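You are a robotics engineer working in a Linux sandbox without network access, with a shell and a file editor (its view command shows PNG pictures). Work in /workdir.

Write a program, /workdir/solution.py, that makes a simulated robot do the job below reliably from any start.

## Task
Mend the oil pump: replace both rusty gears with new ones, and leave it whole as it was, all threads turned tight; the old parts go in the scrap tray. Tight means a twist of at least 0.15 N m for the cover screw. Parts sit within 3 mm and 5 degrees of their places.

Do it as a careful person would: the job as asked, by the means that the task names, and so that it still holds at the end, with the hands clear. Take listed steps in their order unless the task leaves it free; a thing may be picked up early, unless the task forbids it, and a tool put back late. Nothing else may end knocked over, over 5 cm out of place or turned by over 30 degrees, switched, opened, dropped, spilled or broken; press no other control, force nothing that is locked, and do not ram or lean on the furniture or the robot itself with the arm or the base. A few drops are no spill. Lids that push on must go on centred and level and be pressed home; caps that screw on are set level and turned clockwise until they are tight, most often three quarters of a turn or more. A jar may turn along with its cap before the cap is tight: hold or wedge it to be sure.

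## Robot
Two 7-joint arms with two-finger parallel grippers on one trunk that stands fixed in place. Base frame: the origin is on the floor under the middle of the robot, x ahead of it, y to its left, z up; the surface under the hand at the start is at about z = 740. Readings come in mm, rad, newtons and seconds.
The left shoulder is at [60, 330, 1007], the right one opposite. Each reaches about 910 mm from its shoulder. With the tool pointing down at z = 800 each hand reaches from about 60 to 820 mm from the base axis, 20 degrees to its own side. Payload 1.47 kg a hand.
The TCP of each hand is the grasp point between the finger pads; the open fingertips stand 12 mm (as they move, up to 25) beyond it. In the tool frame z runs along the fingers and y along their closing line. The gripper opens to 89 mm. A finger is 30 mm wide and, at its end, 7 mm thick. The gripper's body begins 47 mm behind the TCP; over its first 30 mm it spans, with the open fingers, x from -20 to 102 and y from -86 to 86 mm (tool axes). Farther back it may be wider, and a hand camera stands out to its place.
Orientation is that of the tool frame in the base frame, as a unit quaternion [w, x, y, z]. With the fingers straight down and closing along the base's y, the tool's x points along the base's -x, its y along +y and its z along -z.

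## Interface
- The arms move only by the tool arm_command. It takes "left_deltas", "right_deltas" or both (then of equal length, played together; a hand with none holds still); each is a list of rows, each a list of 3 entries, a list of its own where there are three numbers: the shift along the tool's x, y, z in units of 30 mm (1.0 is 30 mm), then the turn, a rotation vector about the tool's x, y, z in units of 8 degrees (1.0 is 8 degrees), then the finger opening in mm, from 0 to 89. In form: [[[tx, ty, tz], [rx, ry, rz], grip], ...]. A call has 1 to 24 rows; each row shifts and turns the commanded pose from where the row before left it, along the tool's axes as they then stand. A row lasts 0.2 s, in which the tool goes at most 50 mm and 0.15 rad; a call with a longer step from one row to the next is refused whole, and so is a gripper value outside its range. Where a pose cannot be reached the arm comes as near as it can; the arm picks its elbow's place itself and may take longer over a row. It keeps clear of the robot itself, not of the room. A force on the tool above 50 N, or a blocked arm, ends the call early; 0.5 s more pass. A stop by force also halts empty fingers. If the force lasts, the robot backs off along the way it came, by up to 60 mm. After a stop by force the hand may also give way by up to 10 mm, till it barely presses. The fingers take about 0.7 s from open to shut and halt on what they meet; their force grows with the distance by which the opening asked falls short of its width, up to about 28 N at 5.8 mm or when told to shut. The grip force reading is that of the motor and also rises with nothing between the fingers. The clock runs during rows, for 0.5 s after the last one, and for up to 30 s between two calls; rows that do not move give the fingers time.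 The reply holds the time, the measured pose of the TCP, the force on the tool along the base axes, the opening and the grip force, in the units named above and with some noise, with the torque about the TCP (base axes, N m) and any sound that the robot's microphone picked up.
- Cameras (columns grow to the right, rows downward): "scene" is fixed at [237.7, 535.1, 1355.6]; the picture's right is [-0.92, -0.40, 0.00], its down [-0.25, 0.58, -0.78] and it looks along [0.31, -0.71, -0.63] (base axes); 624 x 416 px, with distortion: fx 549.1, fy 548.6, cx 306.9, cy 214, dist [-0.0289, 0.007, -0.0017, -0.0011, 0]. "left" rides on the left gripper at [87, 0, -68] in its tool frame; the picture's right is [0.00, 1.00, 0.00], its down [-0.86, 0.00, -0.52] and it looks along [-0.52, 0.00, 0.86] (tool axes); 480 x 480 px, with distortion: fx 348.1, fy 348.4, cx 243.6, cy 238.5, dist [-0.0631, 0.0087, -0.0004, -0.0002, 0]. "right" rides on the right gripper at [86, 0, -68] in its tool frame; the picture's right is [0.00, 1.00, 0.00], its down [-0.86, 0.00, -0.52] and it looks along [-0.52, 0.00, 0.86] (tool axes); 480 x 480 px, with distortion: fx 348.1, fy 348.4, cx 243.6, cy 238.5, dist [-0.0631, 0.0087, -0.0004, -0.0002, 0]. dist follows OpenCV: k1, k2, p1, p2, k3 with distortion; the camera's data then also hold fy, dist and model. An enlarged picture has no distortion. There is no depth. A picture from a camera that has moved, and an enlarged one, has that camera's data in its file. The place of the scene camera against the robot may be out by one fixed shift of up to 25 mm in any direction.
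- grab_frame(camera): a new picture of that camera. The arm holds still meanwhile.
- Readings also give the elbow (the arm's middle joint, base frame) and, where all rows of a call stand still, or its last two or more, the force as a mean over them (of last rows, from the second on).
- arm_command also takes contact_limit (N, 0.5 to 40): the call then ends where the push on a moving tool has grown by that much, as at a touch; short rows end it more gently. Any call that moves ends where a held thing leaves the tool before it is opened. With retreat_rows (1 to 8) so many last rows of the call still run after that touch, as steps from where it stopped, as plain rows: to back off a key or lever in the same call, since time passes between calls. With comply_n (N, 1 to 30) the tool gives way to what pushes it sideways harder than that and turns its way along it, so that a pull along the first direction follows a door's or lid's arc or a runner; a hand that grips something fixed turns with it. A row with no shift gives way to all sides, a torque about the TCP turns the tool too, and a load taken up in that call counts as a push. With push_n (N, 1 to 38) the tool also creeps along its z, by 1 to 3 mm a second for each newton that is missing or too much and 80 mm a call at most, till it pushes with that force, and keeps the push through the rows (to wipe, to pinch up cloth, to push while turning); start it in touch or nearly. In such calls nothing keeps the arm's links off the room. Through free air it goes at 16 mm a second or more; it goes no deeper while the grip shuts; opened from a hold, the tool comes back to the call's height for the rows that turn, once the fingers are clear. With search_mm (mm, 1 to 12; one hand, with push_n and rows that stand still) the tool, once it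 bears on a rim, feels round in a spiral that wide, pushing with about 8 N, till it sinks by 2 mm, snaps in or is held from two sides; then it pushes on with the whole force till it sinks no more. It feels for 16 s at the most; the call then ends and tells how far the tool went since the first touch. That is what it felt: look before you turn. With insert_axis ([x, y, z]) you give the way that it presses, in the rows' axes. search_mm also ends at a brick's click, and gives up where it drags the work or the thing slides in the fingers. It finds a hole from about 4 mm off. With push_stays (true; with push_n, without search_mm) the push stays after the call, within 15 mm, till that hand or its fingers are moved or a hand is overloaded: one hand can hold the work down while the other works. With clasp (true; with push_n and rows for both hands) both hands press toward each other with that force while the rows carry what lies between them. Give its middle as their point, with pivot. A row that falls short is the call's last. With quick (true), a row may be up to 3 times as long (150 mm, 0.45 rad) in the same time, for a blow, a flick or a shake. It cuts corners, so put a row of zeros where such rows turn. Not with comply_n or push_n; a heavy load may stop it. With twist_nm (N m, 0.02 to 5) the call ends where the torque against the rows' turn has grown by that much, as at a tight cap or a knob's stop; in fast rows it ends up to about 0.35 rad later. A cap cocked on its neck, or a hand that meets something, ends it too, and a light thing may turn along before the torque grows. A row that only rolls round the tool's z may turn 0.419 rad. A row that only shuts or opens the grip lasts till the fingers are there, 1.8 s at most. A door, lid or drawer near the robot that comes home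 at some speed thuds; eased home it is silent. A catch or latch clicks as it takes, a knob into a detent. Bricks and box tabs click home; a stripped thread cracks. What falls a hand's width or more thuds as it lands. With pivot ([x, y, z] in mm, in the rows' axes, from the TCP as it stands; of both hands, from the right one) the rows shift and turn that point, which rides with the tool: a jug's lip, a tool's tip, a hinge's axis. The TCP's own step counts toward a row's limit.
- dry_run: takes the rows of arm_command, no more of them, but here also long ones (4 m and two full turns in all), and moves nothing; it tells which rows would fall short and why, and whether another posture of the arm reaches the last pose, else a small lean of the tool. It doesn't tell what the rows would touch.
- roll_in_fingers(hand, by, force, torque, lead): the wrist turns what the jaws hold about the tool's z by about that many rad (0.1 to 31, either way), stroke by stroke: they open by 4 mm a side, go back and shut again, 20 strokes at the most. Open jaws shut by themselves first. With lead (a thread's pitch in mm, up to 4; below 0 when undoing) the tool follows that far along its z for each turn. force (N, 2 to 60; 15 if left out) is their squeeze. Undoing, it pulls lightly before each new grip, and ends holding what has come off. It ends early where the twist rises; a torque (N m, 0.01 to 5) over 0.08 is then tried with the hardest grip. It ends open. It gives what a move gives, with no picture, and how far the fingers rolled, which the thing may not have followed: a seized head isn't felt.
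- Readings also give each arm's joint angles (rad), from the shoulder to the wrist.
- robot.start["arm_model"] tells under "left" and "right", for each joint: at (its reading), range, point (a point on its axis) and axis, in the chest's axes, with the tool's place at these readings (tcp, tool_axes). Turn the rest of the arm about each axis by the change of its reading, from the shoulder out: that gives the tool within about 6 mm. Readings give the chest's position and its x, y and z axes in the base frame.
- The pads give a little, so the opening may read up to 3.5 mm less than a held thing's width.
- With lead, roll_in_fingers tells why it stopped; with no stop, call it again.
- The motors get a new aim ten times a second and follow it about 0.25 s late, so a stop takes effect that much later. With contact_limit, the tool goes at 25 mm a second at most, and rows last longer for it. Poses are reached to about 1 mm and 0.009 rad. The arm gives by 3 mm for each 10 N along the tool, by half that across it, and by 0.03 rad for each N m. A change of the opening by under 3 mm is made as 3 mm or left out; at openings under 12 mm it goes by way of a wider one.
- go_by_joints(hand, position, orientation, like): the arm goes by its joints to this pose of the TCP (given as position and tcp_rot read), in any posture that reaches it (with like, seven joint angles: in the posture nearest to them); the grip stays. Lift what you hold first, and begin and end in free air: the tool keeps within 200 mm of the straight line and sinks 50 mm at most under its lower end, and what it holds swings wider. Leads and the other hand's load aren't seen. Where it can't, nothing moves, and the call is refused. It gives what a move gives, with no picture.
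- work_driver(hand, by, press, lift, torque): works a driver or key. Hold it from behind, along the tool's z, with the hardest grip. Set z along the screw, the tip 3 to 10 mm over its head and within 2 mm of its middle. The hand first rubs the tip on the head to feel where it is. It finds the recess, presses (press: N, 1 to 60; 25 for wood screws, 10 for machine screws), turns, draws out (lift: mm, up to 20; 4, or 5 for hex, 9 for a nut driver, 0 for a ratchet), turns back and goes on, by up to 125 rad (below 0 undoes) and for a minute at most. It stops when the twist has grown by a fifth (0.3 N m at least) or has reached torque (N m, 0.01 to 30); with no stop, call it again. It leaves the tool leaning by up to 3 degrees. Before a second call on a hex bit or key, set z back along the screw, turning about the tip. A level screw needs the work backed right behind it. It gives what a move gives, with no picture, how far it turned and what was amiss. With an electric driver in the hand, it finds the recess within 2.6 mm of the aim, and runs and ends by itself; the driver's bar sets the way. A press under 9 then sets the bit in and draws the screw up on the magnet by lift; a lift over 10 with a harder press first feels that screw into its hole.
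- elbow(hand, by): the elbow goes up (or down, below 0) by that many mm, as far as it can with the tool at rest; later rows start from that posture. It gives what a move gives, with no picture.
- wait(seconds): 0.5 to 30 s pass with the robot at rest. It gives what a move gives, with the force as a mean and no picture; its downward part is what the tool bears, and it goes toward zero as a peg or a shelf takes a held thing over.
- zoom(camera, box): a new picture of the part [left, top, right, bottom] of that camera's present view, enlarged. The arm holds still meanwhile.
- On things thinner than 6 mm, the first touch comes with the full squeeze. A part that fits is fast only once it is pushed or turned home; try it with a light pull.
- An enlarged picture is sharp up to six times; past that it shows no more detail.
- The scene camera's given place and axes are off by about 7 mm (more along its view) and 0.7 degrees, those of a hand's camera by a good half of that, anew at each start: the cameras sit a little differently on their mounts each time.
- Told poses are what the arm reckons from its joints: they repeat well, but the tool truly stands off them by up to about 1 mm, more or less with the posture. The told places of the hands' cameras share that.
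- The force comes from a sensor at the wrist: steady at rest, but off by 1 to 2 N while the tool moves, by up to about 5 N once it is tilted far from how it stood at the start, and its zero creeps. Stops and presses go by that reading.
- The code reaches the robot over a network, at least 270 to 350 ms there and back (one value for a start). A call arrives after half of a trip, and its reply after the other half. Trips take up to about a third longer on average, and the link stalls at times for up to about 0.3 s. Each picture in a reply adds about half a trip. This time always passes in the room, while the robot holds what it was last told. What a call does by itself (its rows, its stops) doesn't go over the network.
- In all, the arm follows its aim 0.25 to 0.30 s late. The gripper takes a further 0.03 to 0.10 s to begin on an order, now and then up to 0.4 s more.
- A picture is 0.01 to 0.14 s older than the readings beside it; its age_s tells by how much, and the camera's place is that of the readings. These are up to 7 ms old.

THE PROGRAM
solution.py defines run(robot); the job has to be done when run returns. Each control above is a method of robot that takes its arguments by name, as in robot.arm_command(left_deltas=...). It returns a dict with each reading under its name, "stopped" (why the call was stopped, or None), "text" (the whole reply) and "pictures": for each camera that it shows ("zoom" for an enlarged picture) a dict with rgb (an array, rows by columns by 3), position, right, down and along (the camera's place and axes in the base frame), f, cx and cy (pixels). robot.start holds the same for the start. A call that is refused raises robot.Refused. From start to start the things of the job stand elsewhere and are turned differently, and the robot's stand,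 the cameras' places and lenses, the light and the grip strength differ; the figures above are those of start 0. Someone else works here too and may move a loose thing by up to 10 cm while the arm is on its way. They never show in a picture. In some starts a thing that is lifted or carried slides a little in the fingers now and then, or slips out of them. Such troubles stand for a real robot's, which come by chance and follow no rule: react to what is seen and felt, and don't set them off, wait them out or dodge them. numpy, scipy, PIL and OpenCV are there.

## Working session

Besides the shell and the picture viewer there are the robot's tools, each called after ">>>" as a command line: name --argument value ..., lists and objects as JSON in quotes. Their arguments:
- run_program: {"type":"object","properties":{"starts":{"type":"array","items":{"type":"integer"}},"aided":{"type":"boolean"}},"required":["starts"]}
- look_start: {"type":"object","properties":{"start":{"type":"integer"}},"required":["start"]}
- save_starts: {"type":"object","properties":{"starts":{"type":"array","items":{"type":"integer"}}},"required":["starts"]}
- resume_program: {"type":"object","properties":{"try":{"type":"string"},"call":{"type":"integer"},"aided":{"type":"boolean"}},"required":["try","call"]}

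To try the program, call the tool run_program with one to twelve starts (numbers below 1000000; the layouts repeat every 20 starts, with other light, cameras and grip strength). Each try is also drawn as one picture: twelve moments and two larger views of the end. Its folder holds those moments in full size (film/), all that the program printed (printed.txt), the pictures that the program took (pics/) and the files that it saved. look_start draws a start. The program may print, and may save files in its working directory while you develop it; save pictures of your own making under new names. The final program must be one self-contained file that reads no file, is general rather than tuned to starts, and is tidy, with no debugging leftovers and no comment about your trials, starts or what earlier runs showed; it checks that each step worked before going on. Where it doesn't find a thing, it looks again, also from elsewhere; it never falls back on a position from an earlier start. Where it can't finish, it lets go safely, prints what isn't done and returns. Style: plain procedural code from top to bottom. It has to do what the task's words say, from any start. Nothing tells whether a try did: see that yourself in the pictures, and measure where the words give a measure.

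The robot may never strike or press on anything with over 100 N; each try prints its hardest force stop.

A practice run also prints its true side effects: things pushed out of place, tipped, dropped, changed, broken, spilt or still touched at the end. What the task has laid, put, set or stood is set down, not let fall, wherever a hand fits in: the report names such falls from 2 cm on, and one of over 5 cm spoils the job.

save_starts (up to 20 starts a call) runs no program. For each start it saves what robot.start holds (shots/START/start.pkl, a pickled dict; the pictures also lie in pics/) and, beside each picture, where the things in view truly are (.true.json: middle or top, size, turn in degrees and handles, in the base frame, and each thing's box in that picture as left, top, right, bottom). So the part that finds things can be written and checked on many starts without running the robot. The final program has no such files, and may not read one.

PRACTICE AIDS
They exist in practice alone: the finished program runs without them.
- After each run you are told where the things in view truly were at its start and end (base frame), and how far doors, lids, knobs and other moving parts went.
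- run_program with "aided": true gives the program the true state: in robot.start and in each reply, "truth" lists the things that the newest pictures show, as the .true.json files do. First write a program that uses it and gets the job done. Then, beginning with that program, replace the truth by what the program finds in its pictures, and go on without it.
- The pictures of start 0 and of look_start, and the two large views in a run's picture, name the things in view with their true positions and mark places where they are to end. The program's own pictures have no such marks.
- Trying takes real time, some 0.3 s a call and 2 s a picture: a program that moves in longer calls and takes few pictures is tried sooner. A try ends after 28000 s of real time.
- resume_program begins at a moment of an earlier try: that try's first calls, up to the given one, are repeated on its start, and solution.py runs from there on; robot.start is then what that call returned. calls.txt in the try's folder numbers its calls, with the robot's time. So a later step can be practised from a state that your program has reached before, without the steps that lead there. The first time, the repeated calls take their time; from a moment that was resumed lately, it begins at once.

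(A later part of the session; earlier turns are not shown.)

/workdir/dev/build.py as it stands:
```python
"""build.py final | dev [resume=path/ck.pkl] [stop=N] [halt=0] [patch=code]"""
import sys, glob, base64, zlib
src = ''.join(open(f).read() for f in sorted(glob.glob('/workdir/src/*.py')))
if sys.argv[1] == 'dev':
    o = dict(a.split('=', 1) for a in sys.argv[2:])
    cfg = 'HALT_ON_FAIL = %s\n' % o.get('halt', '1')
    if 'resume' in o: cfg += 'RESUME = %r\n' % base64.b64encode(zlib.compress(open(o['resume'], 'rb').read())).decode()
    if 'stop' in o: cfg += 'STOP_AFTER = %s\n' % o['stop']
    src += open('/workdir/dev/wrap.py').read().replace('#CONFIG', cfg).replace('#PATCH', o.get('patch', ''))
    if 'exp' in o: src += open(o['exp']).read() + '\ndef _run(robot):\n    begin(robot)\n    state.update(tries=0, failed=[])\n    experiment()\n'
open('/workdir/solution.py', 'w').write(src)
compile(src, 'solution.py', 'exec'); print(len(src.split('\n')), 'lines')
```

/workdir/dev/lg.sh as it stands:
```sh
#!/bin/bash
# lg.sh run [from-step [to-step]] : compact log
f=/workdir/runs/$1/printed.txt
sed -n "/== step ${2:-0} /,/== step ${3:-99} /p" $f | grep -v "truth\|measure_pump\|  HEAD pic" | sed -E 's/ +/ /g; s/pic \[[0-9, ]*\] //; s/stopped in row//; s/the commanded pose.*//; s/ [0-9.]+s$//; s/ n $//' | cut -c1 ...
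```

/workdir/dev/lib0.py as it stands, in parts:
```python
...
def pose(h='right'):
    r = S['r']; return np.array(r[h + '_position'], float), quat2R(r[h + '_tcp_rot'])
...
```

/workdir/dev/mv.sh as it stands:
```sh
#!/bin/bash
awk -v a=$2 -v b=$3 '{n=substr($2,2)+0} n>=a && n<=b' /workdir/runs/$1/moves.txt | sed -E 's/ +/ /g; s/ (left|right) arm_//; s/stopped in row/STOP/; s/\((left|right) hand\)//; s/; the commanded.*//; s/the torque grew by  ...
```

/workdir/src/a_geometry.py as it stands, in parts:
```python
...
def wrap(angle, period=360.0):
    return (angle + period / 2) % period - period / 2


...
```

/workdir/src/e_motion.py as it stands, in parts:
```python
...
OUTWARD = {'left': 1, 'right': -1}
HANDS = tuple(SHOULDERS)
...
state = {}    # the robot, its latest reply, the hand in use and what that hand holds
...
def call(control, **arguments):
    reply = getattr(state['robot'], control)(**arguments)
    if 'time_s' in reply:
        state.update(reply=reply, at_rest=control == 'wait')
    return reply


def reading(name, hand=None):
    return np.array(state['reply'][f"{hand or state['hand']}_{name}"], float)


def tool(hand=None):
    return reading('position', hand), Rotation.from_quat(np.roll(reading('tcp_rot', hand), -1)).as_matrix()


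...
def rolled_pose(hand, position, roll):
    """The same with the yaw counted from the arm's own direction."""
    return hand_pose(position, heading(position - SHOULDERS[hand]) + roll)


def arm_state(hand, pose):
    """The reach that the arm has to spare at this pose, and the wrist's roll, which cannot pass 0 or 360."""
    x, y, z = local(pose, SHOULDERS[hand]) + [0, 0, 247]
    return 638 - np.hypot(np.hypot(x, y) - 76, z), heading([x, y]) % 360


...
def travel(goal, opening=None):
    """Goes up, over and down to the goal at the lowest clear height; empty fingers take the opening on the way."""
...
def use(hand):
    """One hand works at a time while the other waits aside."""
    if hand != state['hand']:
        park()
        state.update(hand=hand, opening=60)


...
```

```bash
cd /workdir && W=130 dev/lg.sh 025_start1 9 | grep -v measure_hold | head -64;  sed -n '/== step 9/,$p' runs/025_start1/printed.txt | grep -A1 "sight_screw  HEAD" | grep -o "#[0-9]* .*('cover screw', [^)]*)" | sed -E "s/ +truth.*\('cover screw'/ /" | cut -c1-70 | head -14
```

```text
 229.0 #111 == step 9 undo_screw (-1,) real 416
 234.4 #115 sight_screw rise -0.0 roll 82 hold [-0.8 -0.2 69.2]
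 241.2 #117 press_home key calls 2 off [ 0. -0.6 0.1] tip [-0.3 -0.3 0.1] lean 0.0 F [-0.5 0.4 3.9]
 246.8 #119 next_bite True [600.4 124.8 890.6] F [-0.3 0.4 4.1] T -0.01
 254.3 #121 next_bite True [600.6 124.8 891.3] F [-0.2 -0.6 4.1] T 0.00
 261.9 #123 next_bite True [600.6 124.8 892.2] F [-0.5 -0.5 5.2] T 0.01
 269.4 #125 next_bite True [600.7 124.4 893. ] F [-1. -0.5 5.1] T 0.01
 277.0 #127 next_bite True [600.7 124.6 893.8] F [-1.4 0. 4.5] T 0.02
 284.8 #129 next_bite True [600.6 124.5 894.8] F [-1. -0.4 5. ] T 0.01
 292.4 #131 next_bite True [600.5 124.6 895.6] F [-0.6 -0.9 5.3] T 0.00
 299.9 #133 next_bite True [600.5 124.9 896.4] F [-0.2 -1.1 3.7] T 0.00
 307.5 #135 next_bite True [600.5 124.6 897.4] F [-0.4 -0.8 3.8] T 0.01
 322.2 #142 sight_screw rise 7.6 roll 87 hold [-0.9 0.2 69.3]
 322.2 #142 == step 10 undo_screw (1,) real 629
 327.6 #146 sight_screw rise -0.3 roll 90 hold [-1. 0.2 69.3]
 338.7 #150 press_home key calls 4 off [ 0.1 -0.1 0.7] tip [ 0.2 -0.2 0.7] lean 0.0 F [-0.8 0.5 2.9]
 345.6 #152 next_bite True [600.6 35.3 890.8] F [-0.7 0.9 3.6] T 0.00
 353.1 #154 next_bite False [602.1 34.9 896.4] F [-1.8 1.1 8.5] T 0.00
 358.3 #159 sight_screw rise 1.2 roll 80 hold [-0.9 0. 69.3]
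 365.0 #161 press_home key calls 2 off [0.3 0. 0.4] tip [ 0.2 -0.4 0.4] lean 0.0 F [-2.1 1.3 7.1]
 372.6 #163 next_bite True [600.6 35. 892.2] F [-0.7 1.3 4.8] T 0.00
 380.1 #165 next_bite False [602.2 34.7 898.1] F [-1.1 0.8 9.3] T 0.00
 385.0 #170 sight_screw rise 2.9 roll 70 hold [-0.9 0.1 69.2]
 391.2 #172 press_home key calls 2 off [ 0.3 -0.3 0.8] tip [ 0.3 -0.2 0.8] lean 0.0 F [-0.9 0.6 3.1]
 398.8 #174 next_bite True [600.1 35.4 894.2] F [-1.1 0.7 4.3] T 0.01
 406.4 #176 next_bite True [600.4 35.5 895. ] F [-0.6 1. 4. ] T 0.01
 414.0 #178 next_bite True [600.4 35.4 895.6] F [-0.7 0.9 3.9] T 0.02
 421.6 #180 next_bite True [600.5 35.5 896.6] F [-0.7 1. 4.2] T 0.01
 429.2 #182 next_bite True [600.3 35.5 897.2] F [-1. 0.6 3.3] T 0.01
 443.7 #189 sight_screw rise 6.8 roll 71 hold [-0.8 0.1 69.3]
 449.6 #191 press_home key calls 2 off [-0. -0.3 1. ] tip [ 0.1 -0.2 1. ] lean 0.0 F [-1.1 0.7 4.5]
 454.3 #193 next_bite True [600. 35.3 897.7] F [-2.1 0.9 4.9] T -0.17
 455.4 #194 STOP  2 (left hand): the torque grew by the amount asked; 
 456.5 #195 unwind from -0.52 roll 71.7 w 16.1 to 0.00 roll 60.5 calls 1
 461.0 #200 sight_screw rise 7.3 roll 64 hold [-0.2 0. 68.6]
 466.6 #202 press_home key calls 2 off [ 0.1 -0.1 0.3] tip [ 0.3 -0.1 0.3] lean 0.0 F [-1.9 1.2 5. ]
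 467.9 #203 STOP  3 (left hand): the torque grew by the amount asked; 
 469.0 #204 unwind from -0.67 roll 73.7 w 17.3 to 0.01 roll 58.9 calls 1
 473.5 #209 sight_screw rise 7.3 roll 63 hold [-0.3 -0. 68.4]
 479.3 #211 press_home key calls 2 off [ 0.3 -0.3 0.4] tip [ 0.2 -0. 0.4] lean 0.0 F [-1.9 1.4 5.2]
 480.5 #212 STOP  3 (left hand): the torque grew by the amount asked; 
 481.6 #213 unwind from -0.56 roll 73.1 w 16.8 to 0.00 roll 61.2 calls 1
 486.1 #218 sight_screw rise 7.3 roll 65 hold [ 0.8 0. 67.9]
 491.9 #220 press_home key calls 2 off [-0.1 0.3 0.5] tip [0. 0.3 0.5] lean 0.0 F [-1.9 1.2 4.2]
 493.1 #221 STOP  2 (left hand): the torque grew by the amount asked; 
 494.2 #222 unwind from -0.65 roll 72.9 w 16.8 to 0.01 roll 58.6 calls 1
 498.7 #227 sight_screw rise 7.3 roll 63 hold [ 0. -0. 67.6]
 504.5 #229 press_home key calls 2 off [0.1 0.1 0.4] tip [0.1 0.1 0.4] lean 0.0 F [-1. -0.3 3.8]
 505.7 #230 STOP  3 (left hand): the torque grew by the amount asked; 
 506.8 #231 unwind from -0.83 roll 73.9 w 17.3 to 0.01 roll 55.4 calls 1
Setback: the screw does not come out.
 511.3 #236 sight_screw rise 7.3 roll 60 hold [ 0.3 -0.1 67.3]
 516.9 #238 press_home key calls 2 off [ 0.4 -0.6 0.1] tip [ 0.3 -0.3 0.1] lean 0.0 F [-1. 0.9 2.9]
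 518.2 #239 STOP  3 (left hand): the torque grew by the amount asked; 
 519.6 #240 unwind from -0.64 roll 74.0 w 17.3 to 0.00 roll 60.5 calls 1
 524.1 #245 sight_screw rise 7.3 roll 64 hold [ 0.3 -0. 67. ]
 530.0 #247 press_home key calls 2 off [ 0. -0.1 0.2] tip [-0.2 -0.3 0.2] lean 0.0 F [-1.1 0.4 4.5]
 531.2 #248 STOP  3 (left hand): the torque grew by the amount asked; 
 533.1 #249 unwind from -0.54 roll 73.3 w 16.8 to 0.00 roll 61.5 calls 1
 537.6 #254 sight_screw rise 7.3 roll 64 hold [ 0.5 -0.2 66.3]
 543.3 #256 press_home key calls 2 off [-0. -0.5 0.2] tip [ 0.1 -0.2 0.2] lean 0.0 F [-1.9 1.2 5.2]
 544.5 #257 STOP  3 (left hand): the torque grew by the amount asked; 
 546.0 #258 unwind from -0.67 roll 73.9 w 17.3 to 0.01 roll 59.2 calls 1
 550.6 #263 sight_screw rise 7.3 roll 64 hold [ 0.7 -0.1 65.8]
#115 , [600.0, 124.0, 806.0], -90.0, 0)
#142 , [600.0, 124.0, 814.0], 35.0, 0)
#146 , [600.0, 36.0, 806.0], -90.0, 0)
#159 , [600.0, 36.0, 808.0], -38.0, 0)
#170 , [600.0, 36.0, 809.0], 69.0, 0)
#189 , [600.0, 35.0, 814.0], 71.0, 0)
#200 , [600.0, 35.0, 814.0], 125.0, 0)
#209 , [600.0, 36.0, 814.0], 124.0, 0)
#218 , [600.0, 35.0, 814.0], 125.0, 0)
#227 , [600.0, 36.0, 814.0], 123.0, 0)
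#236 , [600.0, 35.0, 814.0], 120.0, 0)
#245 , [600.0, 36.0, 814.0], 125.0, 0)
#254 , [600.0, 35.0, 814.0], 125.0, 0)
#263 , [600.0, 36.0, 814.0], 124.0, 0)
```

```bash
cd /workdir && W=150 dev/lg.sh 025_start7 6 | grep -v "next_bite True\|measure_hold KEY" | head -120
```

```text
 108.3 #52 == step 6 stand_new_gear ('new gear 1',) real 204
 116.9 #55 measure_loose new gear 1 GEAR share 0.79 [633.4, -312.0, 757.2] yaw 85.0 tilt 90.3 n
 124.5 #58 take new gear 1 by right opening 56 w 35.6 lean 16 hold [ 2.5 0. 17.1]
 130.5 #61 measure_hold GEAR share 0.84 [441.4, -110.9, 792.3] yaw -7.4 tilt 43.6 n [0.09, 0.19, -0.26, -0.72, 0.68, 0.38]
 136.3 #64 rest_on at [ 433. -104. 774.] dz 0.3 lean 31
 147.5 #70 match_gear GEAR share 0.76 [442.3, -109.4, 761.1] yaw -6.8 tilt 44.4 n [(2, 0.33), (44, 0.76), (90, 0.29), (135, 0.66), (179, 0.32), (91, 0
 153.5 #73 measure_loose new gear 1 GEAR share 0.89 [442.3, -109.7, 761.2] yaw -6.6 tilt 44.5 n
 160.7 #76 take new gear 1 by right opening 46 w 35.6 lean 0 hold [ 8.6 -0. 15.5]
 164.1 #79 measure_hold GEAR share 0.93 [424.2, -92.3, 792.7] yaw -5.9 tilt 43.6 n [-0.18, 0.28, 0.06, 0.4, 0.58, 0.05]
 169.7 #82 rest_on at [417. -88. 777.] dz -0.2 lean 0
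 179.9 #88 match_gear GEAR share 0.82 [424.5, -91.6, 761.7] yaw -5.8 tilt 44.2 n [(1, 0.27), (44, 0.82), (90, 0.36), (134, 0.67), (180, 0.33), (94, 0.
 185.5 #91 measure_loose new gear 1 GEAR share 0.89 [424.2, -91.7, 761.3] yaw -5.7 tilt 44.3 n
 193.2 #94 take new gear 1 by right opening 56 w 35.6 lean 0 hold [ 1.5 0. 15.6]
 197.3 #97 measure_hold GEAR share 0.91 [442.2, -110.1, 795.9] yaw -12.5 tilt 0.5 n [0.35, 0.16, 0.15, -0.11, 0.27, 0.07]
 203.0 #100 rest_on at [ 432. -104. 775.] dz -0.0 lean 44
 214.5 #106 match_gear GEAR share 0.83 [442.5, -110.5, 764.8] yaw 23.7 tilt 0.3 n [(0, 0.83), (44, 0.32), (90, 0.25), (124, 0.29), (180, 0.72), (91, 0
 214.5 #106 == step 7 stand_new_gear ('new gear 2',) real 396
 214.5 #106 == step 8 take_key () real 396
 222.1 #109 measure_loose key KEY share 0.93 [436.3, -229.5, 745.9] yaw -86.1 tilt 0.0 n
 229.5 #112 take key by right opening 40 w 15.6 lean 0 hold [ 0. 0. 69.5]
 229.5 #112 == step 9 undo_screw (-1,) real 416
 235.1 #116 sight_screw rise 0.2 roll 86 hold [-0.3 0.3 69.2]
 242.4 #118 press_home key calls 2 off [ 0.5 -0.5 -0.2] tip [ 0.3 -0.4 -0.2] lean 0.0 F [-0.7 -0.2 4.6]
 324.2 #143 sight_screw rise 7.9 roll 88 hold [ 0.1 0. 68.8]
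 324.2 #143 == step 10 undo_screw (1,) real 632
 329.6 #147 sight_screw rise -0.2 roll 33 hold [ 0. 0. 68.8]
 336.7 #149 press_home key calls 2 off [ 0.3 -0.3 0.2] tip [ 0.1 -0.4 0.2] lean 0.0 F [-1.3 -0.9 5.6]
 358.9 #155 next_bite False [599.9 -64.2 896.6] F [-2.1 0.1 11.7] T 0.01
 364.3 #160 sight_screw rise 2.1 roll 87 hold [-0.2 0.5 68.6]
 371.1 #162 press_home key calls 2 off [ 0.4 -1. 0.2] tip [ 0.5 -0.6 0.2] lean 0.0 F [-1.3 0.5 4.4]
 409.7 #172 next_bite False [601.2 -64.2 900.2] F [-2.2 0.6 11.6] T 0.01
 415.0 #177 sight_screw rise 6.2 roll 84 hold [-0.1 0.3 68.1]
 421.4 #179 press_home key calls 2 off [ 0.1 -0.1 0.4] tip [-0. -0.2 0.4] lean 0.0 F [-0.5 0.4 3.2]
 429.1 #181 next_bite False [600.5 -63.7 901.2] F [-1.9 0.4 10.9] T 0.01
 434.3 #186 sight_screw rise 7.0 roll 78 hold [-0.1 0.2 68. ]
 440.4 #188 press_home key calls 2 off [0. 0. 0.3] tip [ 0.1 -0.2 0.3] lean 0.0 F [-1. 0.3 5.6]
 455.3 #195 sight_screw rise 7.4 roll 79 hold [-0.1 0.2 68. ]
 455.3 #195 == step 11 stow_key () real 948
 461.5 #198 measure_loose key block KEY_BLOCK share 0.83 [436.1, -228.7, 739.6] yaw -86.1 tilt 0.0 n
 468.5 #200 press_home key calls 2 off [ 0.3 -0.5 0.2] tip [ 0.6 -0.2 0.2] lean 0.9 F [0. 0.4 0.9]
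 469.9 #201 == step 12 lay_aside ('cover',) real 970
 482.5 #207 take cover by right opening 70 w 53.9 lean 0 hold [-0.1 0. 25.3]
 487.3 #210 measure_hold COVER share 0.74 [459.8, -19.9, 770.6] yaw -90.1 tilt 1.0 n [-0.07, 0.17, 0.44, -0.42, -0.4, 0.59]
 492.8 #213 rest_on at [460. -20. 766.] dz -0.4 lean 0
 492.8 #213 == step 13 lay_aside ('plate',) real 1018
 504.0 #219 take plate by right opening 70 w 53.9 lean 0 hold [ 0.1 -0. 24.4]
 508.9 #222 measure_hold PLATE share 0.80 [676.8, -254.9, 772.0] yaw -60.5 tilt 0.5 n [0.88, 0.33, -1.24, 0.46, 0.81, 0.66]
 514.4 #225 rest_on at [ 676. -253. 764.] dz 0.3 lean 0
 514.4 #225 == step 14 note_old_gears () real 1068
 518.8 #228 seated_gear GEAR_SEATED share 0.80 [599.2, -5.5, 788.1] yaw -90.7 tilt 0.0 n
 518.8 #228 == step 15 scrap ('old gear 1',) real 1074
 529.2 #234 take old gear 1 by right opening 28 w 12.1 lean 0 hold [ 0.2 -0. 36.2]
 534.6 #237 measure_hold GEAR share 0.66 [469.9, 171.3, 813.9] yaw -60.3 tilt 0.1 n [0.41, 0.13, 0.29, 0.15, 0.33, 0.35]
 534.6 #237 measure_loose tray TRAY share 0.81 [499.5, 161.4, 738.5] yaw -55.4 tilt 0.0 n
 540.2 #240 rest_on at [470. 172. 805.] dz -0.3 lean 0
 540.2 #240 == step 16 scrap ('old gear 2',) real 1107
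 552.0 #246 take old gear 2 by right opening 28 w 12.1 lean 0 hold [-0. -0. 35.8]
 556.9 #249 measure_hold GEAR share 0.38 [528.6, 151.5, 813.1] yaw -28.3 tilt 1.4 n [-0.11, 0.14, 0.59, 0.14, -0.69, -2.0]
 556.9 #249 measure_loose tray TRAY share 0.63 [499.4, 162.6, 738.6] yaw -55.5 tilt 0.0 n
 563.7 #252 rest_on at [528. 152. 805.] dz -0.7 lean 0
 563.7 #252 == step 17 fit_gear (-1,) real 1151
 568.6 #255 measure_loose new gear 1 GEAR share 0.84 [442.6, -110.3, 764.5] yaw 23.8 tilt 0.2 n
 577.6 #260 take new gear 1 by right opening 28 w 12.1 lean 0 hold [-0.1 -0. 36. ]
 581.8 #263 measure_hold GEAR share 0.78 [600.0, -3.8, 829.0] yaw 17.4 tilt 0.4 n [0.14, 0.06, 0.03, 0.54, 0.05, 0.05]
 588.1 #265 press_home new gear 1 calls 2 off [ 0.3 -0. -0.4] tip [ 0.3 -0. -0.4] lean 0.3 F [-0.9 0.2 3.6]
 592.8 #269 put_in new gear 1 GEAR_SEATED share 0.90 [599.6, -5.0, 787.9] yaw 17.3 tilt 0.2 n
 592.8 #269 == step 18 fit_gear (1,) real 1205
 596.9 #272 measure_loose new gear 2 GEAR share 0.86 [682.3, -144.1, 764.4] yaw 15.7 tilt 0.3 n
 603.4 #275 take new gear 2 by right opening 28 w 12.1 lean 0 hold [ 0.8 -0. 36.2]
 607.5 #278 measure_hold GEAR share 0.78 [598.1, -34.7, 829.4] yaw -0.2 tilt 0.5 n [-0.13, 0.05, 0.16, 0.55, 0.18, 0.21]
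 614.0 #280 press_home new gear 2 calls 2 off [-0. 0.1 -0.2] tip [-0.2 0.1 -0.2] lean 0.5 F [-0.6 0.1 3.6]
 618.7 #284 put_in new gear 2 GEAR_SEATED share 0.92 [599.2, -35.0, 788.0] yaw -0.6 tilt 0.1 n
 618.7 #284 == step 19 fit_lid ('plate',) real 1254
 623.7 #287 measure_loose plate PLATE share 0.82 [676.4, -251.7, 739.5] yaw -60.5 tilt 0.0 n
 631.1 #290 take plate by right opening 70 w 53.9 lean 0 hold [ 0.2 0. 23. ]
 636.0 #293 measure_hold PLATE share 0.77 [599.3, -19.9, 826.9] yaw -90.9 tilt 0.8 n [0.75, 0.21, -0.73, 0.22, 0.88, 0.63]
 641.7 #295 press_home plate calls 2 off [-0.3 0.2 0.5] tip [-0.2 0. 0.6] lean 0.7 F [ 0.3 0.8 -1.1]
 646.0 #299 put_in plate PLATE share 0.76 [599.4, -19.3, 795.8] yaw -90.1 tilt 0.4 n
 646.0 #299 == step 20 fit_lid ('cover',) real 1300
 650.1 #302 measure_loose cover COVER share 0.78 [460.1, -19.6, 739.4] yaw -90.5 tilt 0.0 n
 657.8 #305 take cover by right opening 70 w 53.9 lean 0 hold [ 0.6 0. 25.6]
 662.1 #308 measure_hold COVER share 0.78 [599.6, -19.5, 832.7] yaw -91.0 tilt 0.4 n [-0.12, 0.18, 0.02, -0.34, -0.03, 0.36]
 667.4 #310 press_home cover calls 2 off [ 0.3 0.2 -0.4] tip [ 0.1 0.2 -0.4] lean 0.5 F [-0.7 0. 3.3]
 672.5 #314 put_in cover COVER share 0.81 [598.8, -19.6, 801.8] yaw -90.4 tilt 0.7 n
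 672.5 #314 == step 21 take_key () real 1361
 677.9 #317 measure_loose key KEY share 0.92 [436.6, -228.8, 745.7] yaw -85.6 tilt 0.0 n
 685.5 #320 take key by right opening 40 w 15.6 lean 0 hold [-0.1 0. 69.3]
 685.5 #320 == step 22 tighten_screw (-1,) real 1389
 697.1 #325 sight_screw rise 8.1 roll 271 hold [-0.4 0.3 68.9]
 703.6 #327 press_home key calls 2 off [ 0.3 -0.2 -0.3] tip [ 0.3 -0.1 -0.3] lean 0.0 F [-0.2 0.4 3.5]
 774.2 #346 STOP  3 (right hand): the torque grew by the amount asked; 
 775.4 #347 unwind from -0.08 roll 239.4 w 15.6 to -0.01 roll 236.5 calls 1
 781.8 #352 sight_screw rise 0.6 roll 295 hold [-0.2 0.4 69.3]
 788.3 #354 press_home key calls 2 off [ 0.4 0.2 -0.2] tip [ 0.4 0.2 -0.2] lean 0.0 F [-1.1 -0.4 5.9]
 789.6 #355 STOP  3 (right hand): the torque grew by the amount asked; 
 794.6 #360 sight_screw rise 0.6 roll 279 hold [-0.8 0.3 69. ]
 801.6 #362 press_home key calls 2 off [ 0.5 0.1 -0.5] tip [ 0.6 0.2 -0.5] lean 0.0 F [-0.2 0.3 3.7]
 802.9 #363 STOP  3 (right hand): the torque grew by the amount asked; 
 808.5 #368 sight_screw rise 0.5 roll 327 hold [-0.6 0.3 68.7]
 815.7 #370 press_home key calls 2 off [ 0.1 -0.4 -0.1] tip [ 0.4 -0. -0. ] lean 0.0 F [0.8 3. 3.6]
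 817.0 #371 STOP  3 (right hand): the torque grew by the amount asked; 
 819.7 #373 STOP  3 (right hand): the force on the tool passed its limit at 50 N (the readings are from after the stop); 
Setback: the right hand did not get to its goal ( 3 (right hand): the force on the tool passed its limit at 50 N (the readings are from after the stop
 821.1 #374 STOP  3 (right hand): the force on the tool passed its limit at 50 N (the readings are from after the stop); 
Setback: the right hand did not get to its goal ( 3 (right hand): the force on the tool passed its limit at 50 N (the readings are from after the stop
 824.8 #378 sight_screw rise 0.5 roll 322 hold [-6.4 1.4 82.8]
 880.2 #407 press_home key calls 29 off [ 0.8 -1.1 39.4] tip [ 0.7 -1.3 39.4] lean 0.0 F [0.6 0.5 0.6]
Setback: the key does not go in.
 890.7 #411 measure_loose key block KEY_BLOCK share 0.83 [436.2, -228.2, 739.6] yaw -86.0 tilt 0.0 n
 901.2 #415 press_home key calls 4 off [0. 0.8 0.6] tip [-0. 0.8 0.6] lean 2.7 F [0.5 0.9 0.8]
 905.9 #419 measure_loose key KEY share 0.91 [436.4, -226.9, 745.5] yaw -85.9 tilt 0.0 n
 915.9 #424 take key by right opening 40 w 15.6 lean 0 hold [-0.5 -0. 69.1]
 927.2 #429 sight_screw rise 0.7 roll 322 hold [-0.6 -0.3 68.9]
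 934.1 #431 press_home key calls 2 off [-0.2 0.2 -0.4] tip [ 0.1 0. -0.4] lean 0.0 F [-0.4 -0.1 4.4]
 935.4 #432 STOP  3 (right hand): the torque grew by the amount asked; 
 940.3 #437 sight_screw rise 0.6 roll 316 hold [-1.4 0.2 68.3]
 947.2 #439 press_home key calls 2 off [ 0.4 0.5 -0.3] tip [ 0.7 0.2 -0.3] lean 0.0 F [-1. 0. 5.3]
 948.5 #440 STOP  3 (right hand): the torque grew by the amount asked; 
Setback: the right hand did not get to its goal (it fell short).
 955.1 #446 sight_screw rise 0.6 roll 311 hold [-5.9 1.1 82.9]
```

```bash
cd /workdir && W=260 dev/mv.sh 025_start7 369 376; echo; W=260 dev/mv.sh 025_start7 439 444; echo;  W=260 dev/mv.sh 025_start10 449 454; echo; W=300 dev/mv.sh 025_start4 264 269; W=200 dev/mv.sh 025_start7 153 156
```

```text
 811.9 #369 rows 4 p [598.7,25.0,921.1] roll 326.6 lean 0.1 F [0.3,0.9,0.6] T [-0.16,0.05,-0.02] w 15.6 gf 22 j56 [21.0,73.0] bend 71 | | 
 815.7 #370 rows 14 {'cl': 8} p [598.7,23.8,889.8] roll 327.2 lean 0.4 F [0.8,3.0,3.6] T [-0.01,-0.02,-0.01] w 15.6 gf 22 j56 [21.0,68.0] bend 65 | | 
 817.0 #371 rows 10 {'twist_nm': 0.3} p [598.3,24.6,889.1] roll 314.8 lean 0.3 F [1.4,1.8,1.7] T [-0.17,-0.01,0.02] w 15.6 gf 22 j56 [23.0,69.0] bend 65 | STOP 3 : twist
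 818.3 #372 rows 2 p [596.4,24.1,889.7] roll 314.6 lean 0.4 F [5.1,3.1,-17.1] T [-0.04,-0.07,0.26] w 16.1 gf 22 j56 [23.0,70.0] bend 66 | | 
 819.7 #373 rows 7 p [595.1,24.5,902.0] roll 315.0 lean 0.6 F [1.2,1.4,-0.5] T [-0.15,-0.02,0.04] w 16.1 gf 22 j56 [22.0,71.0] bend 68 | STOP 3 : the force on the tool passed its limit at 50 N (the readings are from after the | stops so far: 1,the hardest at 5
 821.1 #374 rows 6 p [591.5,25.0,913.0] roll 315.2 lean 0.8 F [1.8,1.2,3.9] T [-0.15,-0.12,0.0] w 16.1 gf 22 j56 [21.0,72.0] bend 70 | STOP 3 : the force on the tool passed its limit at 50 N (the readings are from after the | stops so far: 2,the hardest at 50 
 823.4 #375 rows 6 p [597.1,23.7,920.3] roll 300.0 lean 0.7 F [0.4,0.5,0.5] T [-0.09,0.05,0.0] w 16.1 gf 22 j56 [22.0,74.0] bend 71 | | stops so far: 2,the hardest at 50 N
 824.8 #376 right wait rows 0 {'seconds': 0.5} p [597.2,23.7,920.7] roll 300.1 lean 0.7 F [0.2,0.6,0.4] T [-0.12,0.03,-0.01] w 16.1 gf 22 j56 [22.0,74.0] bend 71 | | stops so far: 2,the hardest at 50 N

 947.2 #439 rows 14 {'cl': 8} p [598.3,25.0,889.3] roll 316.0 lean 0.3 F [-1.0,0.0,5.3] T [-0.22,0.11,-0.01] w 15.6 gf 22 j56 [13.0,67.0] bend 66 | | stops so far: 2,the hardest at 50 N
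 948.5 #440 rows 10 {'twist_nm': 0.3} p [597.3,25.4,888.3] roll 304.2 lean 0.2 F [1.5,1.2,0.2] T [-0.05,-0.05,0.03] w 15.6 gf 21 j56 [14.0,67.0] bend 65 | STOP 3 : twist
 950.0 #441 rows 2 p [596.1,24.1,888.9] roll 303.8 lean 0.4 F [8.0,5.0,-19.5] T [0.0,0.02,0.28] w 16.1 gf 23 j56 [14.0,68.0] bend 66 | | stops so far: 2,the hardest at 50 N
 952.2 #442 rows 6 p [598.5,25.7,939.4] roll 299.5 lean 0.5 F [0.4,0.8,0.3] T [-0.14,0.06,-0.02] w 16.1 gf 22 j56 [13.0,74.0] bend 73 | | stops so far: 2,the hardest at 50 N
 953.7 #443 rows 3 p [597.8,25.1,923.1] roll 300.0 lean 0.3 F [1.1,0.9,0.4] T [-0.13,0.14,-0.01] w 16.1 gf 22 j56 [14.0,72.0] bend 71 | | stops so far: 2,the hardest at 50 N
 955.1 #444 right wait rows 0 {'seconds': 0.5} p [597.8,24.7,922.8] roll 300.0 lean 0.3 F [0.7,0.7,0.4] T [-0.13,0.1,-0.01] w 16.1 gf 22 j56 [13.0,72.0] bend 70 | | stops so far: 2,the hardest at 50 N

 982.9 #449 rows 14 {'cl': 8} p [598.8,-163.9,889.8] roll 321.3 lean 0.5 F [0.6,-2.3,1.4] T [-0.17,-0.07,-0.02] w 15.5 gf 25 j56 [-71.0,91.0] bend 56 | | 
 984.1 #450 rows 10 {'twist_nm': 0.3} p [597.4,-163.2,889.8] roll 310.3 lean 0.1 F [-1.7,0.5,0.4] T [-0.03,0.05,0.0] w 15.5 gf 25 j56 [-70.0,91.0] bend 56 | STOP 2 : twist
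 985.3 #451 rows 2 p [597.0,-164.0,889.7] roll 309.5 lean 0.3 F [1.6,4.9,-22.0] T [0.17,-0.14,0.12] w 15.5 gf 25 j56 [-70.0,91.0] bend 57 | | 
 987.6 #452 rows 7 p [599.8,-162.5,941.0] roll 299.8 lean 0.6 F [-0.5,0.5,0.0] T [-0.06,-0.05,-0.01] w 15.5 gf 25 j56 [-66.0,94.0] bend 63 | | 
 989.1 #453 rows 3 p [598.2,-163.6,926.1] roll 299.8 lean 0.1 F [-0.3,0.2,0.4] T [-0.02,-0.01,-0.02] w 15.5 gf 25 j56 [-67.0,93.0] bend 62 | | 
 990.4 #454 right wait rows 0 {'seconds': 0.5} p [598.1,-163.4,925.9] roll 299.7 lean 0.1 F [-0.4,0.1,0.4] T [-0.01,-0.03,-0.02] w 15.5 gf 25 j56 [-67.0,93.0] bend 62 | | 

 577.0 #264 rows 17 {'cl': 8} p [550.1,64.7,823.8] roll 282.8 lean 0.5 F [-0.9,0.2,0.4] T [0.02,0.03,0.01] w 11.9 gf 26 j56 [-39.0,55.0] bend 46 | STOP 17 : touch
 578.3 #265 rows 1 p [550.1,64.7,823.8] roll 282.8 lean 0.5 F [0.0,-0.2,0.7] T [0.02,0.0,0.0] w 27.9 gf 0 j56 [-39.0,55.0] bend 46 | | 
 579.7 #266 rows 3 p [550.1,65.0,868.8] roll 282.8 lean 0.5 F [0.1,0.0,0.5] T [0.0,0.02,-0.01] w 27.9 gf 0 j56 [-35.0,60.0] bend 52 | | 
 581.1 #267 left wait rows 0 {'seconds': 0.5} p [550.2,64.8,868.6] roll 282.8 lean 0.5 F [0.1,-0.1,0.6] T [0.01,0.02,0.01] w 27.9 gf 0 j56 [-35.0,60.0] bend 52 | | 
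 584.6 #269 rows 10 p [494.4,-101.3,805.6] roll 236.9 lean 0.5 F [0.1,-0.1,0.6] T [0.0,0.0,0.0] w 69.7 gf 0 j56 [-83.0,89.0] bend 50 | | left hand out of reach,approached as far as the arm can: row 9 (row 9: joint 1 at its end (1 is at the shoulder); short by 16.0 mm and 0.087 rad)
 351.3 #153 rows 19 p [599.5,-64.6,891.2] roll 33.2 lean 0.1 F [-0.6,-0.8,5.4] T [-0.19,0.02,0.0] w 15.6 gf 22 j56 [63.0,85.0] bend 61 | | 
 354.2 #154 rows 10 {'twist_nm': 0.5} p [600.1,-64.0,892.0] roll 273.0 lean 0.1 F [-2.5,-0.5,7.0] T [-0.18,0.14,-0.02] w 15.6 gf 22 j56 [33.0,68.0] bend 61 | | 
 358.9 #155 rows 19 p [599.9,-64.2,896.6] roll 33.1 lean 0.6 F [-2.1,0.1,11.7] T [-0.06,0.12,0.01] w 15.6 gf 22 j56 [63.0,85.0] bend 61 | | 
 360.3 #156 rows 2 p [599.0,-63.8,903.7] roll 33.2 lean 0.3 F [-0.2,0.7,0.2] T [-0.11,-0.03,0.0] w 15.6 gf 22 j56 [63.0,87.0] bend 62 | | 
```

```bash
cd /workdir && W=150 dev/lg.sh 025_start4 3 17 | grep -v "next_bite True\|measure_hold KEY\|discover" | head -80; W=150 dev/lg.sh 025_start1 6 8
```

```text
 75.2 #40 == step 3 find_things () real 141
 75.2 #40 match_key KEY share 0.72 [408.6, -63.6, 745.5] yaw -102.1 tilt 0.0 n
Setback: the tray cannot be seen.
Setback: the tray cannot be seen.
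 106.8 #54 == step 4 find_new_gear ('new gear 1',) real 192
 119.2 #60 match_gear GEAR share 0.70 [525.7, -75.4, 757.3] yaw -91.1 tilt 90.0 n [(0, 0.22), (46, 0.33), (90, 0.7), (125, 0.29), (177, 0.21), (90, 0.
 119.2 #60 == step 5 find_new_gear ('new gear 2',) real 213
 131.7 #66 match_gear GEAR share 0.82 [452.9, 45.0, 764.2] yaw 42.0 tilt 0.2 n [(0, 0.82), (42, 0.32), (91, 0.2), (125, 0.25), (180, 0.7), (92, 0.23)]
 131.7 #66 == step 6 stand_new_gear ('new gear 1',) real 232
 140.6 #69 measure_loose new gear 1 GEAR share 0.72 [525.6, -75.6, 756.7] yaw -90.1 tilt 90.3 n
 147.2 #72 take new gear 1 by left opening 56 w 35.7 lean 24 hold [-2.2 -0. 16. ]
 154.8 #75 measure_hold GEAR share 0.80 [626.7, 260.0, 793.2] yaw -95.4 tilt 44.1 n [-0.04, -0.03, 0.33, -0.42, 0.02, -0.33]
 160.1 #78 rest_on at [631. 267. 776.] dz -0.5 lean 22
 170.5 #84 match_gear GEAR share 0.72 [627.2, 260.6, 761.2] yaw -95.6 tilt 44.0 n [(2, 0.23), (44, 0.72), (92, 0.22), (129, 0.46), (179, 0.24), (90, 0
 180.2 #87 measure_loose new gear 1 GEAR share 0.69 [627.0, 260.2, 761.4] yaw -95.5 tilt 44.1 n
 186.8 #90 take new gear 1 by left opening 56 w 35.7 lean 0 hold [ 1.8 0. 14.7]
 191.9 #93 measure_hold GEAR share 0.79 [392.6, 133.6, 795.9] yaw -102.1 tilt 0.5 n [0.12, 0.19, -0.12, 0.58, 0.38, 0.29]
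 197.2 #96 rest_on at [399. 144. 774.] dz 0.4 lean 44
 207.5 #102 match_gear GEAR share 0.79 [393.3, 134.1, 764.2] yaw 41.6 tilt 0.1 n [(0, 0.79), (44, 0.22), (90, 0.17), (125, 0.26), (179, 0.66), (92, 0.
 207.5 #102 == step 7 stand_new_gear ('new gear 2',) real 374
 207.5 #102 == step 8 take_key () real 374
 214.7 #105 measure_loose key KEY share 0.82 [409.3, -63.5, 745.7] yaw -102.5 tilt 0.0 n
 221.9 #108 take key by left opening 40 w 15.6 lean 0 hold [-0.1 0. 68.9]
 221.9 #108 == step 9 undo_screw (-1,) real 391
 226.8 #112 sight_screw rise -0.1 roll 84 hold [-0.4 0. 68.7]
 233.7 #114 press_home key calls 2 off [ 0.3 -0.2 0.5] tip [ 0.1 -0.1 0.5] lean 0.0 F [-1.9 0.5 5.9]
 299.9 #132 next_bite False [552. 123.8 901.7] F [-1.2 0.6 10.2] T 0.01
 304.8 #137 sight_screw rise 7.0 roll 76 hold [-0.5 0.1 68.5]
 314.9 #141 press_home key calls 4 off [ 0.2 0. -0. ] tip [ 0.3 -0.1 -0. ] lean 0.0 F [-1.3 -0.1 4.3]
 329.7 #148 sight_screw rise 6.9 roll 76 hold [-0.4 0. 68.2]
 329.7 #148 == step 10 undo_screw (1,) real 629
 334.9 #152 sight_screw rise -0.1 roll 31 hold [-0.5 -0.1 68.3]
 342.1 #154 press_home key calls 2 off [-0.2 -0.4 0.2] tip [-0.2 -0.1 0.2] lean 0.0 F [-0.2 -0.3 0.9]
 421.4 #179 sight_screw rise 6.9 roll 32 hold [-0.1 0.1 68.3]
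 421.4 #179 == step 11 stow_key () real 866
 427.4 #182 measure_loose key block KEY_BLOCK share 0.79 [409.6, -63.1, 739.6] yaw -102.5 tilt 0.0 n
 434.1 #184 press_home key calls 2 off [ 0.9 -0.5 -0.1] tip [ 1.2 -0.2 -0.1] lean 0.1 F [ 0.1 -0.4 0.8]
 435.3 #185 == step 12 lay_aside ('cover',) real 892
 447.2 #191 take cover by left opening 70 w 54.1 lean 0 hold [-0.3 0. 25.6]
 452.2 #194 measure_hold COVER share 0.60 [627.4, 260.2, 770.7] yaw -60.5 tilt 0.7 n [-1.02, -0.16, 0.65, 0.2, -0.25, 0.13]
 458.1 #197 rest_on at [627. 259. 767.] dz -1.2 lean 0
 458.1 #197 == step 13 lay_aside ('plate',) real 940
 469.3 #203 take plate by left opening 70 w 54.1 lean 0 hold [ 0.4 0. 23.5]
 475.2 #206 measure_hold PLATE share 0.79 [483.6, -135.6, 772.3] yaw -0.8 tilt 0.3 n [0.6, 0.06, -0.87, 0.42, 0.54, 0.41]
 480.3 #209 rest_on at [ 482. -136. 763.] dz -0.0 lean 0
 480.3 #209 == step 14 note_old_gears () real 977
 485.3 #212 seated_gear GEAR_SEATED share 0.70 [550.5, 96.0, 788.8] yaw -90.3 tilt 0.0 n
 485.3 #212 == step 15 scrap ('old gear 1',) real 986
 495.5 #218 take old gear 1 by left opening 28 w 11.9 lean 0 hold [-0.4 -0. 35.6]
 500.0 #221 measure_hold GEAR share 0.67 [463.5, 288.6, 812.8] yaw -59.3 tilt 0.2 n [-0.22, -0.13, 0.89, 0.03, 0.05, -0.45]
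 500.0 #221 measure_loose tray TRAY share 0.65 [467.1, 258.5, 738.4] yaw -119.6 tilt 0.0 n
 505.2 #224 rest_on at [464. 289. 805.] dz -0.4 lean 0
 505.2 #224 == step 16 scrap ('old gear 2',) real 1024
 519.9 #232 take old gear 2 by left opening 28 w 11.9 lean 0 hold [ 0.5 0. 35.2]
 524.0 #235 measure_hold GEAR share 0.34 [470.1, 226.8, 811.2] yaw -87.8 tilt 0.1 n [-0.61, 0.22, 1.49, -0.31, 0.23, -2.45]
 524.0 #235 measure_loose tray TRAY share 0.73 [467.1, 258.9, 738.6] yaw -119.6 tilt 0.0 n
 530.6 #238 rest_on at [470. 228. 805.] dz -1.5 lean 0
 530.6 #238 == step 17 fit_gear (-1,) real 1073
 109.2 #53 == step 6 stand_new_gear ('new gear 1',) real 209
 116.6 #56 measure_loose new gear 1 GEAR share 0.11 [703.9, -75.6, 765.0] yaw 31.3 tilt 0.7 n
Setback: the new gear 1 is no longer where it was.
 135.6 #68 match_gear GEAR share 0.78 [745.2, -132.5, 757.5] yaw -145.6 tilt 89.8 n [(0, 0.37), (44, 0.32), (90, 0.78), (125, 0.31), (179, 0.33), (90,
 142.6 #71 measure_loose new gear 1 GEAR share 0.82 [745.4, -132.7, 757.2] yaw -144.9 tilt 90.0 n
 149.3 #74 take new gear 1 by right opening 56 w 35.5 lean 16 hold [ 1.9 -0. 16.6]
 156.5 #77 measure_hold GEAR share 0.86 [424.6, 205.8, 793.1] yaw 174.4 tilt 44.2 n [0.41, 0.08, -0.31, -0.07, -0.13, -0.05]
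 163.4 #80 rest_on at [435. 201. 774.] dz -0.9 lean 30
 173.4 #86 match_gear GEAR share 0.80 [427.2, 205.9, 760.9] yaw 174.4 tilt 44.1 n [(1, 0.32), (44, 0.8), (90, 0.24), (135, 0.69), (179, 0.33), (89, 0.
 179.4 #89 measure_loose new gear 1 GEAR share 0.81 [426.9, 206.0, 761.9] yaw 174.5 tilt 44.3 n
 186.8 #92 take new gear 1 by right opening 56 w 35.5 lean 0 hold [ 1.6 0. 16.1]
 191.3 #95 measure_hold GEAR share 0.84 [426.6, 153.0, 794.9] yaw 138.3 tilt 0.3 n [-0.24, 0.15, 0.05, 0.34, 0.34, 0.04]
 196.7 #98 rest_on at [432. 142. 775.] dz 0.2 lean 44
 207.5 #104 match_gear GEAR share 0.79 [426.0, 153.1, 764.0] yaw 30.2 tilt 0.2 n [(0, 0.79), (44, 0.36), (92, 0.28), (124, 0.23), (178, 0.45), (90, 0.
 207.5 #104 == step 7 stand_new_gear ('new gear 2',) real 390
 207.5 #104 == step 8 take_key () real 390
```

```bash
cd /workdir
cat > dev/x6.py <<'E'

def experiment():
    def show(tag):
        print(state['hand'], tag, state['reply']['time_s'], np.round(tool()[0]), 'roll %.0f' % arm_state(state['hand'], tool())[1], np.round(np.degrees(reading('joint angles'))).astype(int).tolist(), np.round(reading('elbow')), state['reply']['stopped'])
    def switch():
        j = reading('joint angles'); pose = tool()
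        like = np.r_[wrap(j[0] + np.pi, 2 * np.pi), -j[1], wrap(j[2] + np.pi, 2 * np.pi), j[3:]]
        try:
            call('go_by_joints', hand=state['hand'], position=pose[0].tolist(), orientation=np.roll(Rotation.from_matrix(pose[1]).as_quat(), 1).tolist(), like=like.tolist()); show('SWITCH')
        except state['robot'].Refused as e: print('refused', e)
    for hand in HANDS:
        if hand == 'right': use(hand)
        o = OUTWARD[hand]; show('start'); switch()
        for x, y, z, roll in ((450, 200, 1090, 40), (600, 80, 905, 50), (600, 80, 905, 290), (450, 210, 1090, 25), (280, 400, 1080, 50), (400, 130, 870, 35), (400, 130, 870, 160), (620, 260, 870, 160), (400, 300, 870, 100), (550, 0, 900, 280), (484, -136, 870, 237), (400, 130, 870, 100), (484, -136, 870, 237), (280, 400, 1080, 50), (600, -20, 920, 60)):
            goal = rolled_pose(hand, np.array([x, y * o, z], float), roll * o)
            try: travel(goal, 60); show('')
            except Mishap as e: show('SHORT')
            if reading('joint angles')[1] < 0: switch()
E
python3 dev/build.py dev exp=dev/x6.py
```

```text
1616 lines
```

>>> run_program --starts '[4]' --aided true

```text
start 4: the program ran to its end; ended at 66 s after 20 calls; force stops 0; side effects: none; picture: runs/026_start4/film.png
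truly, at the start (base frame, mm): new gear middle [453.0, 45.0, 764.0], turned -66.0 degrees; new gear middle [526.0, -76.0, 757.0], turned -91.0 degrees; wear plate middle [550.0, 80.0, 799.0], turned -90.0 degrees; pump cover middle [550.0, 80.0, 817.0], turned -90.0 degrees; cover screw middle [550.0, 124.0, 806.0], turned -90.0 degrees; cover screw middle [550.0, 36.0, 806.0], turned -90.0 degrees; scrap tray top [467.0, 259.0, 744.0], turned -119.0 degrees; hex key middle [409.0, -63.0, 788.0], turned -102.0 degrees; key block middle [409.0, -63.0, 760.0], turned -102.0 degrees; scrap tray middle [467.0, 259.0, 755.0], turned -119.0 degrees; gear block middle [609.0, -91.0, 755.0], turned -89.0 degrees
truly, at the end (base frame, mm): new gear middle [453.0, 45.0, 764.0], turned -66.0 degrees; new gear middle [526.0, -76.0, 757.0], turned -91.0 degrees; wear plate middle [550.0, 80.0, 799.0], turned -90.0 degrees; pump cover middle [550.0, 80.0, 817.0], turned -90.0 degrees; cover screw middle [550.0, 124.0, 806.0], turned -90.0 degrees; cover screw middle [550.0, 36.0, 806.0], turned -90.0 degrees; scrap tray top [467.0, 259.0, 744.0], turned -119.0 degrees; hex key middle [409.0, -63.0, 788.0], turned -102.0 degrees; key block middle [409.0, -63.0, 760.0], turned -102.0 degrees; gear block middle [609.0, -91.0, 755.0], turned -89.0 degrees; scrap tray middle [467.0, 259.0, 755.0], turned -119.0 degrees; leaflet middle [859.0, 20.0, 873.0], turned -93.0 degrees
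 337.  199. 1118.] roll 25 [63, -37, -24, 121, -14, 93, -138] [  16.  461. 1271.] None
left SWITCH 4.4 [ 337.  199. 1118.] roll 25 [-110, 39, 151, 121, -18, 94, -134] [  34.  478. 1264.] None
left  6.0 [ 450.  200. 1090.] roll 40 [-110, 19, 137, 110, -13, 84, -129] [  74.  396. 1297.] None
left  8.3 [600.  79. 905.] roll 50 [-122, -35, 136, 90, 25, 66, -145] [ 194.  181. 1227.] None
left SWITCH 12.9 [601.  80. 906.] roll 50 [55, 33, -39, 90, 22, 65, -144] [ 197.  189. 1230.] None
left  20.7 [600.  80. 905.] roll 290 [74, 55, -76, 87, 54, 80, 80] [ 176.  106. 1166.] None
left  29.0 [ 450.  209. 1092.] roll 25 [144, 20, -136, 110, 14, 85, -167] [  28.  262. 1295.] None
left  31.6 [ 279.  399. 1080.] roll 50 [130, 53, -162, 136, 14, 95, -150] [ -58.  165. 1225.] None
left  34.6 [400. 131. 869.] roll 35 [139, 17, -109, 140, 22, 48, -162] [  39.  246. 1292.] None
left  38.7 [401. 131. 871.] roll 160 [125, 43, -100, 137, 49, 63, -58] [  -8.  140. 1226.] None
left  41.1 [620. 260. 869.] roll 160 [62, 51, -73, 99, 51, 71, -51] [ 216.  145. 1180.] None
left  43.5 [400. 299. 871.] roll 100 [120, 37, -116, 149, 41, 57, -112] [  22.  167. 1253.] None
left  48.2 [551.   0. 898.] roll 280 [85, 66, -87, 87, 65, 89, 66] [ 134.   66. 1124.] None
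left SHORT 52.2 [508. -86. 881.] roll 253 [18, 36, 32, 87, -21, 63, 85] [ 248.  239. 1219.] None
left  56.9 [400. 130. 870.] roll 100 [-65, 39, 101, 138, -46, 60, -45] [ 180.  469. 1242.] None
left  61.6 [ 485. -135.  870.] roll 238 [3, 71, 84, 77, -70, 89, 89] [ 335.  262. 1099.] None
left SHORT 63.3 [465. -82. 891.] roll 223 [-8, 80, 100, 92, -80, 100, 82] [ 352.  321. 1066.] None
left SHORT 64.4 [467. -82. 890.] roll 221 [-8, 80, 100, 91, -80, 100, 80] [ 352.  320. 1066.] None
Traceback (most recent call last):
  File "solution.py", line 1586, in run
    _run(robot)
    ~~~~^^^^^^^
  File "solution.py", line 1615, in _run
    experiment()
    ~~~~~~~~~~^^
  File "solution.py", line 1604, in experiment
    if hand == 'right': use(hand)
                        ~~~^^^^^^
  File "solution.py", line 670, in use
    park()
    ~~~~^^
  File "solution.py", line 664, in park
    travel(hand_pose([280, 400 * outward, 1080], 50 * outward), 60)
    ~~~~~~^^^^^^^^^^^^^^^^^^^^^^^^^^^^^^^^^^^^^^^^^^^^^^^^^^^^^^^^^
  File "solution.py", line 659, in travel
    raise Mishap(f'the {hand} hand did not get to its goal ({stopped or "it fell short"})')
<run_path>.Mishap: the left hand did not get to its goal (it fell short)

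  65.4 #20 END real 121
```

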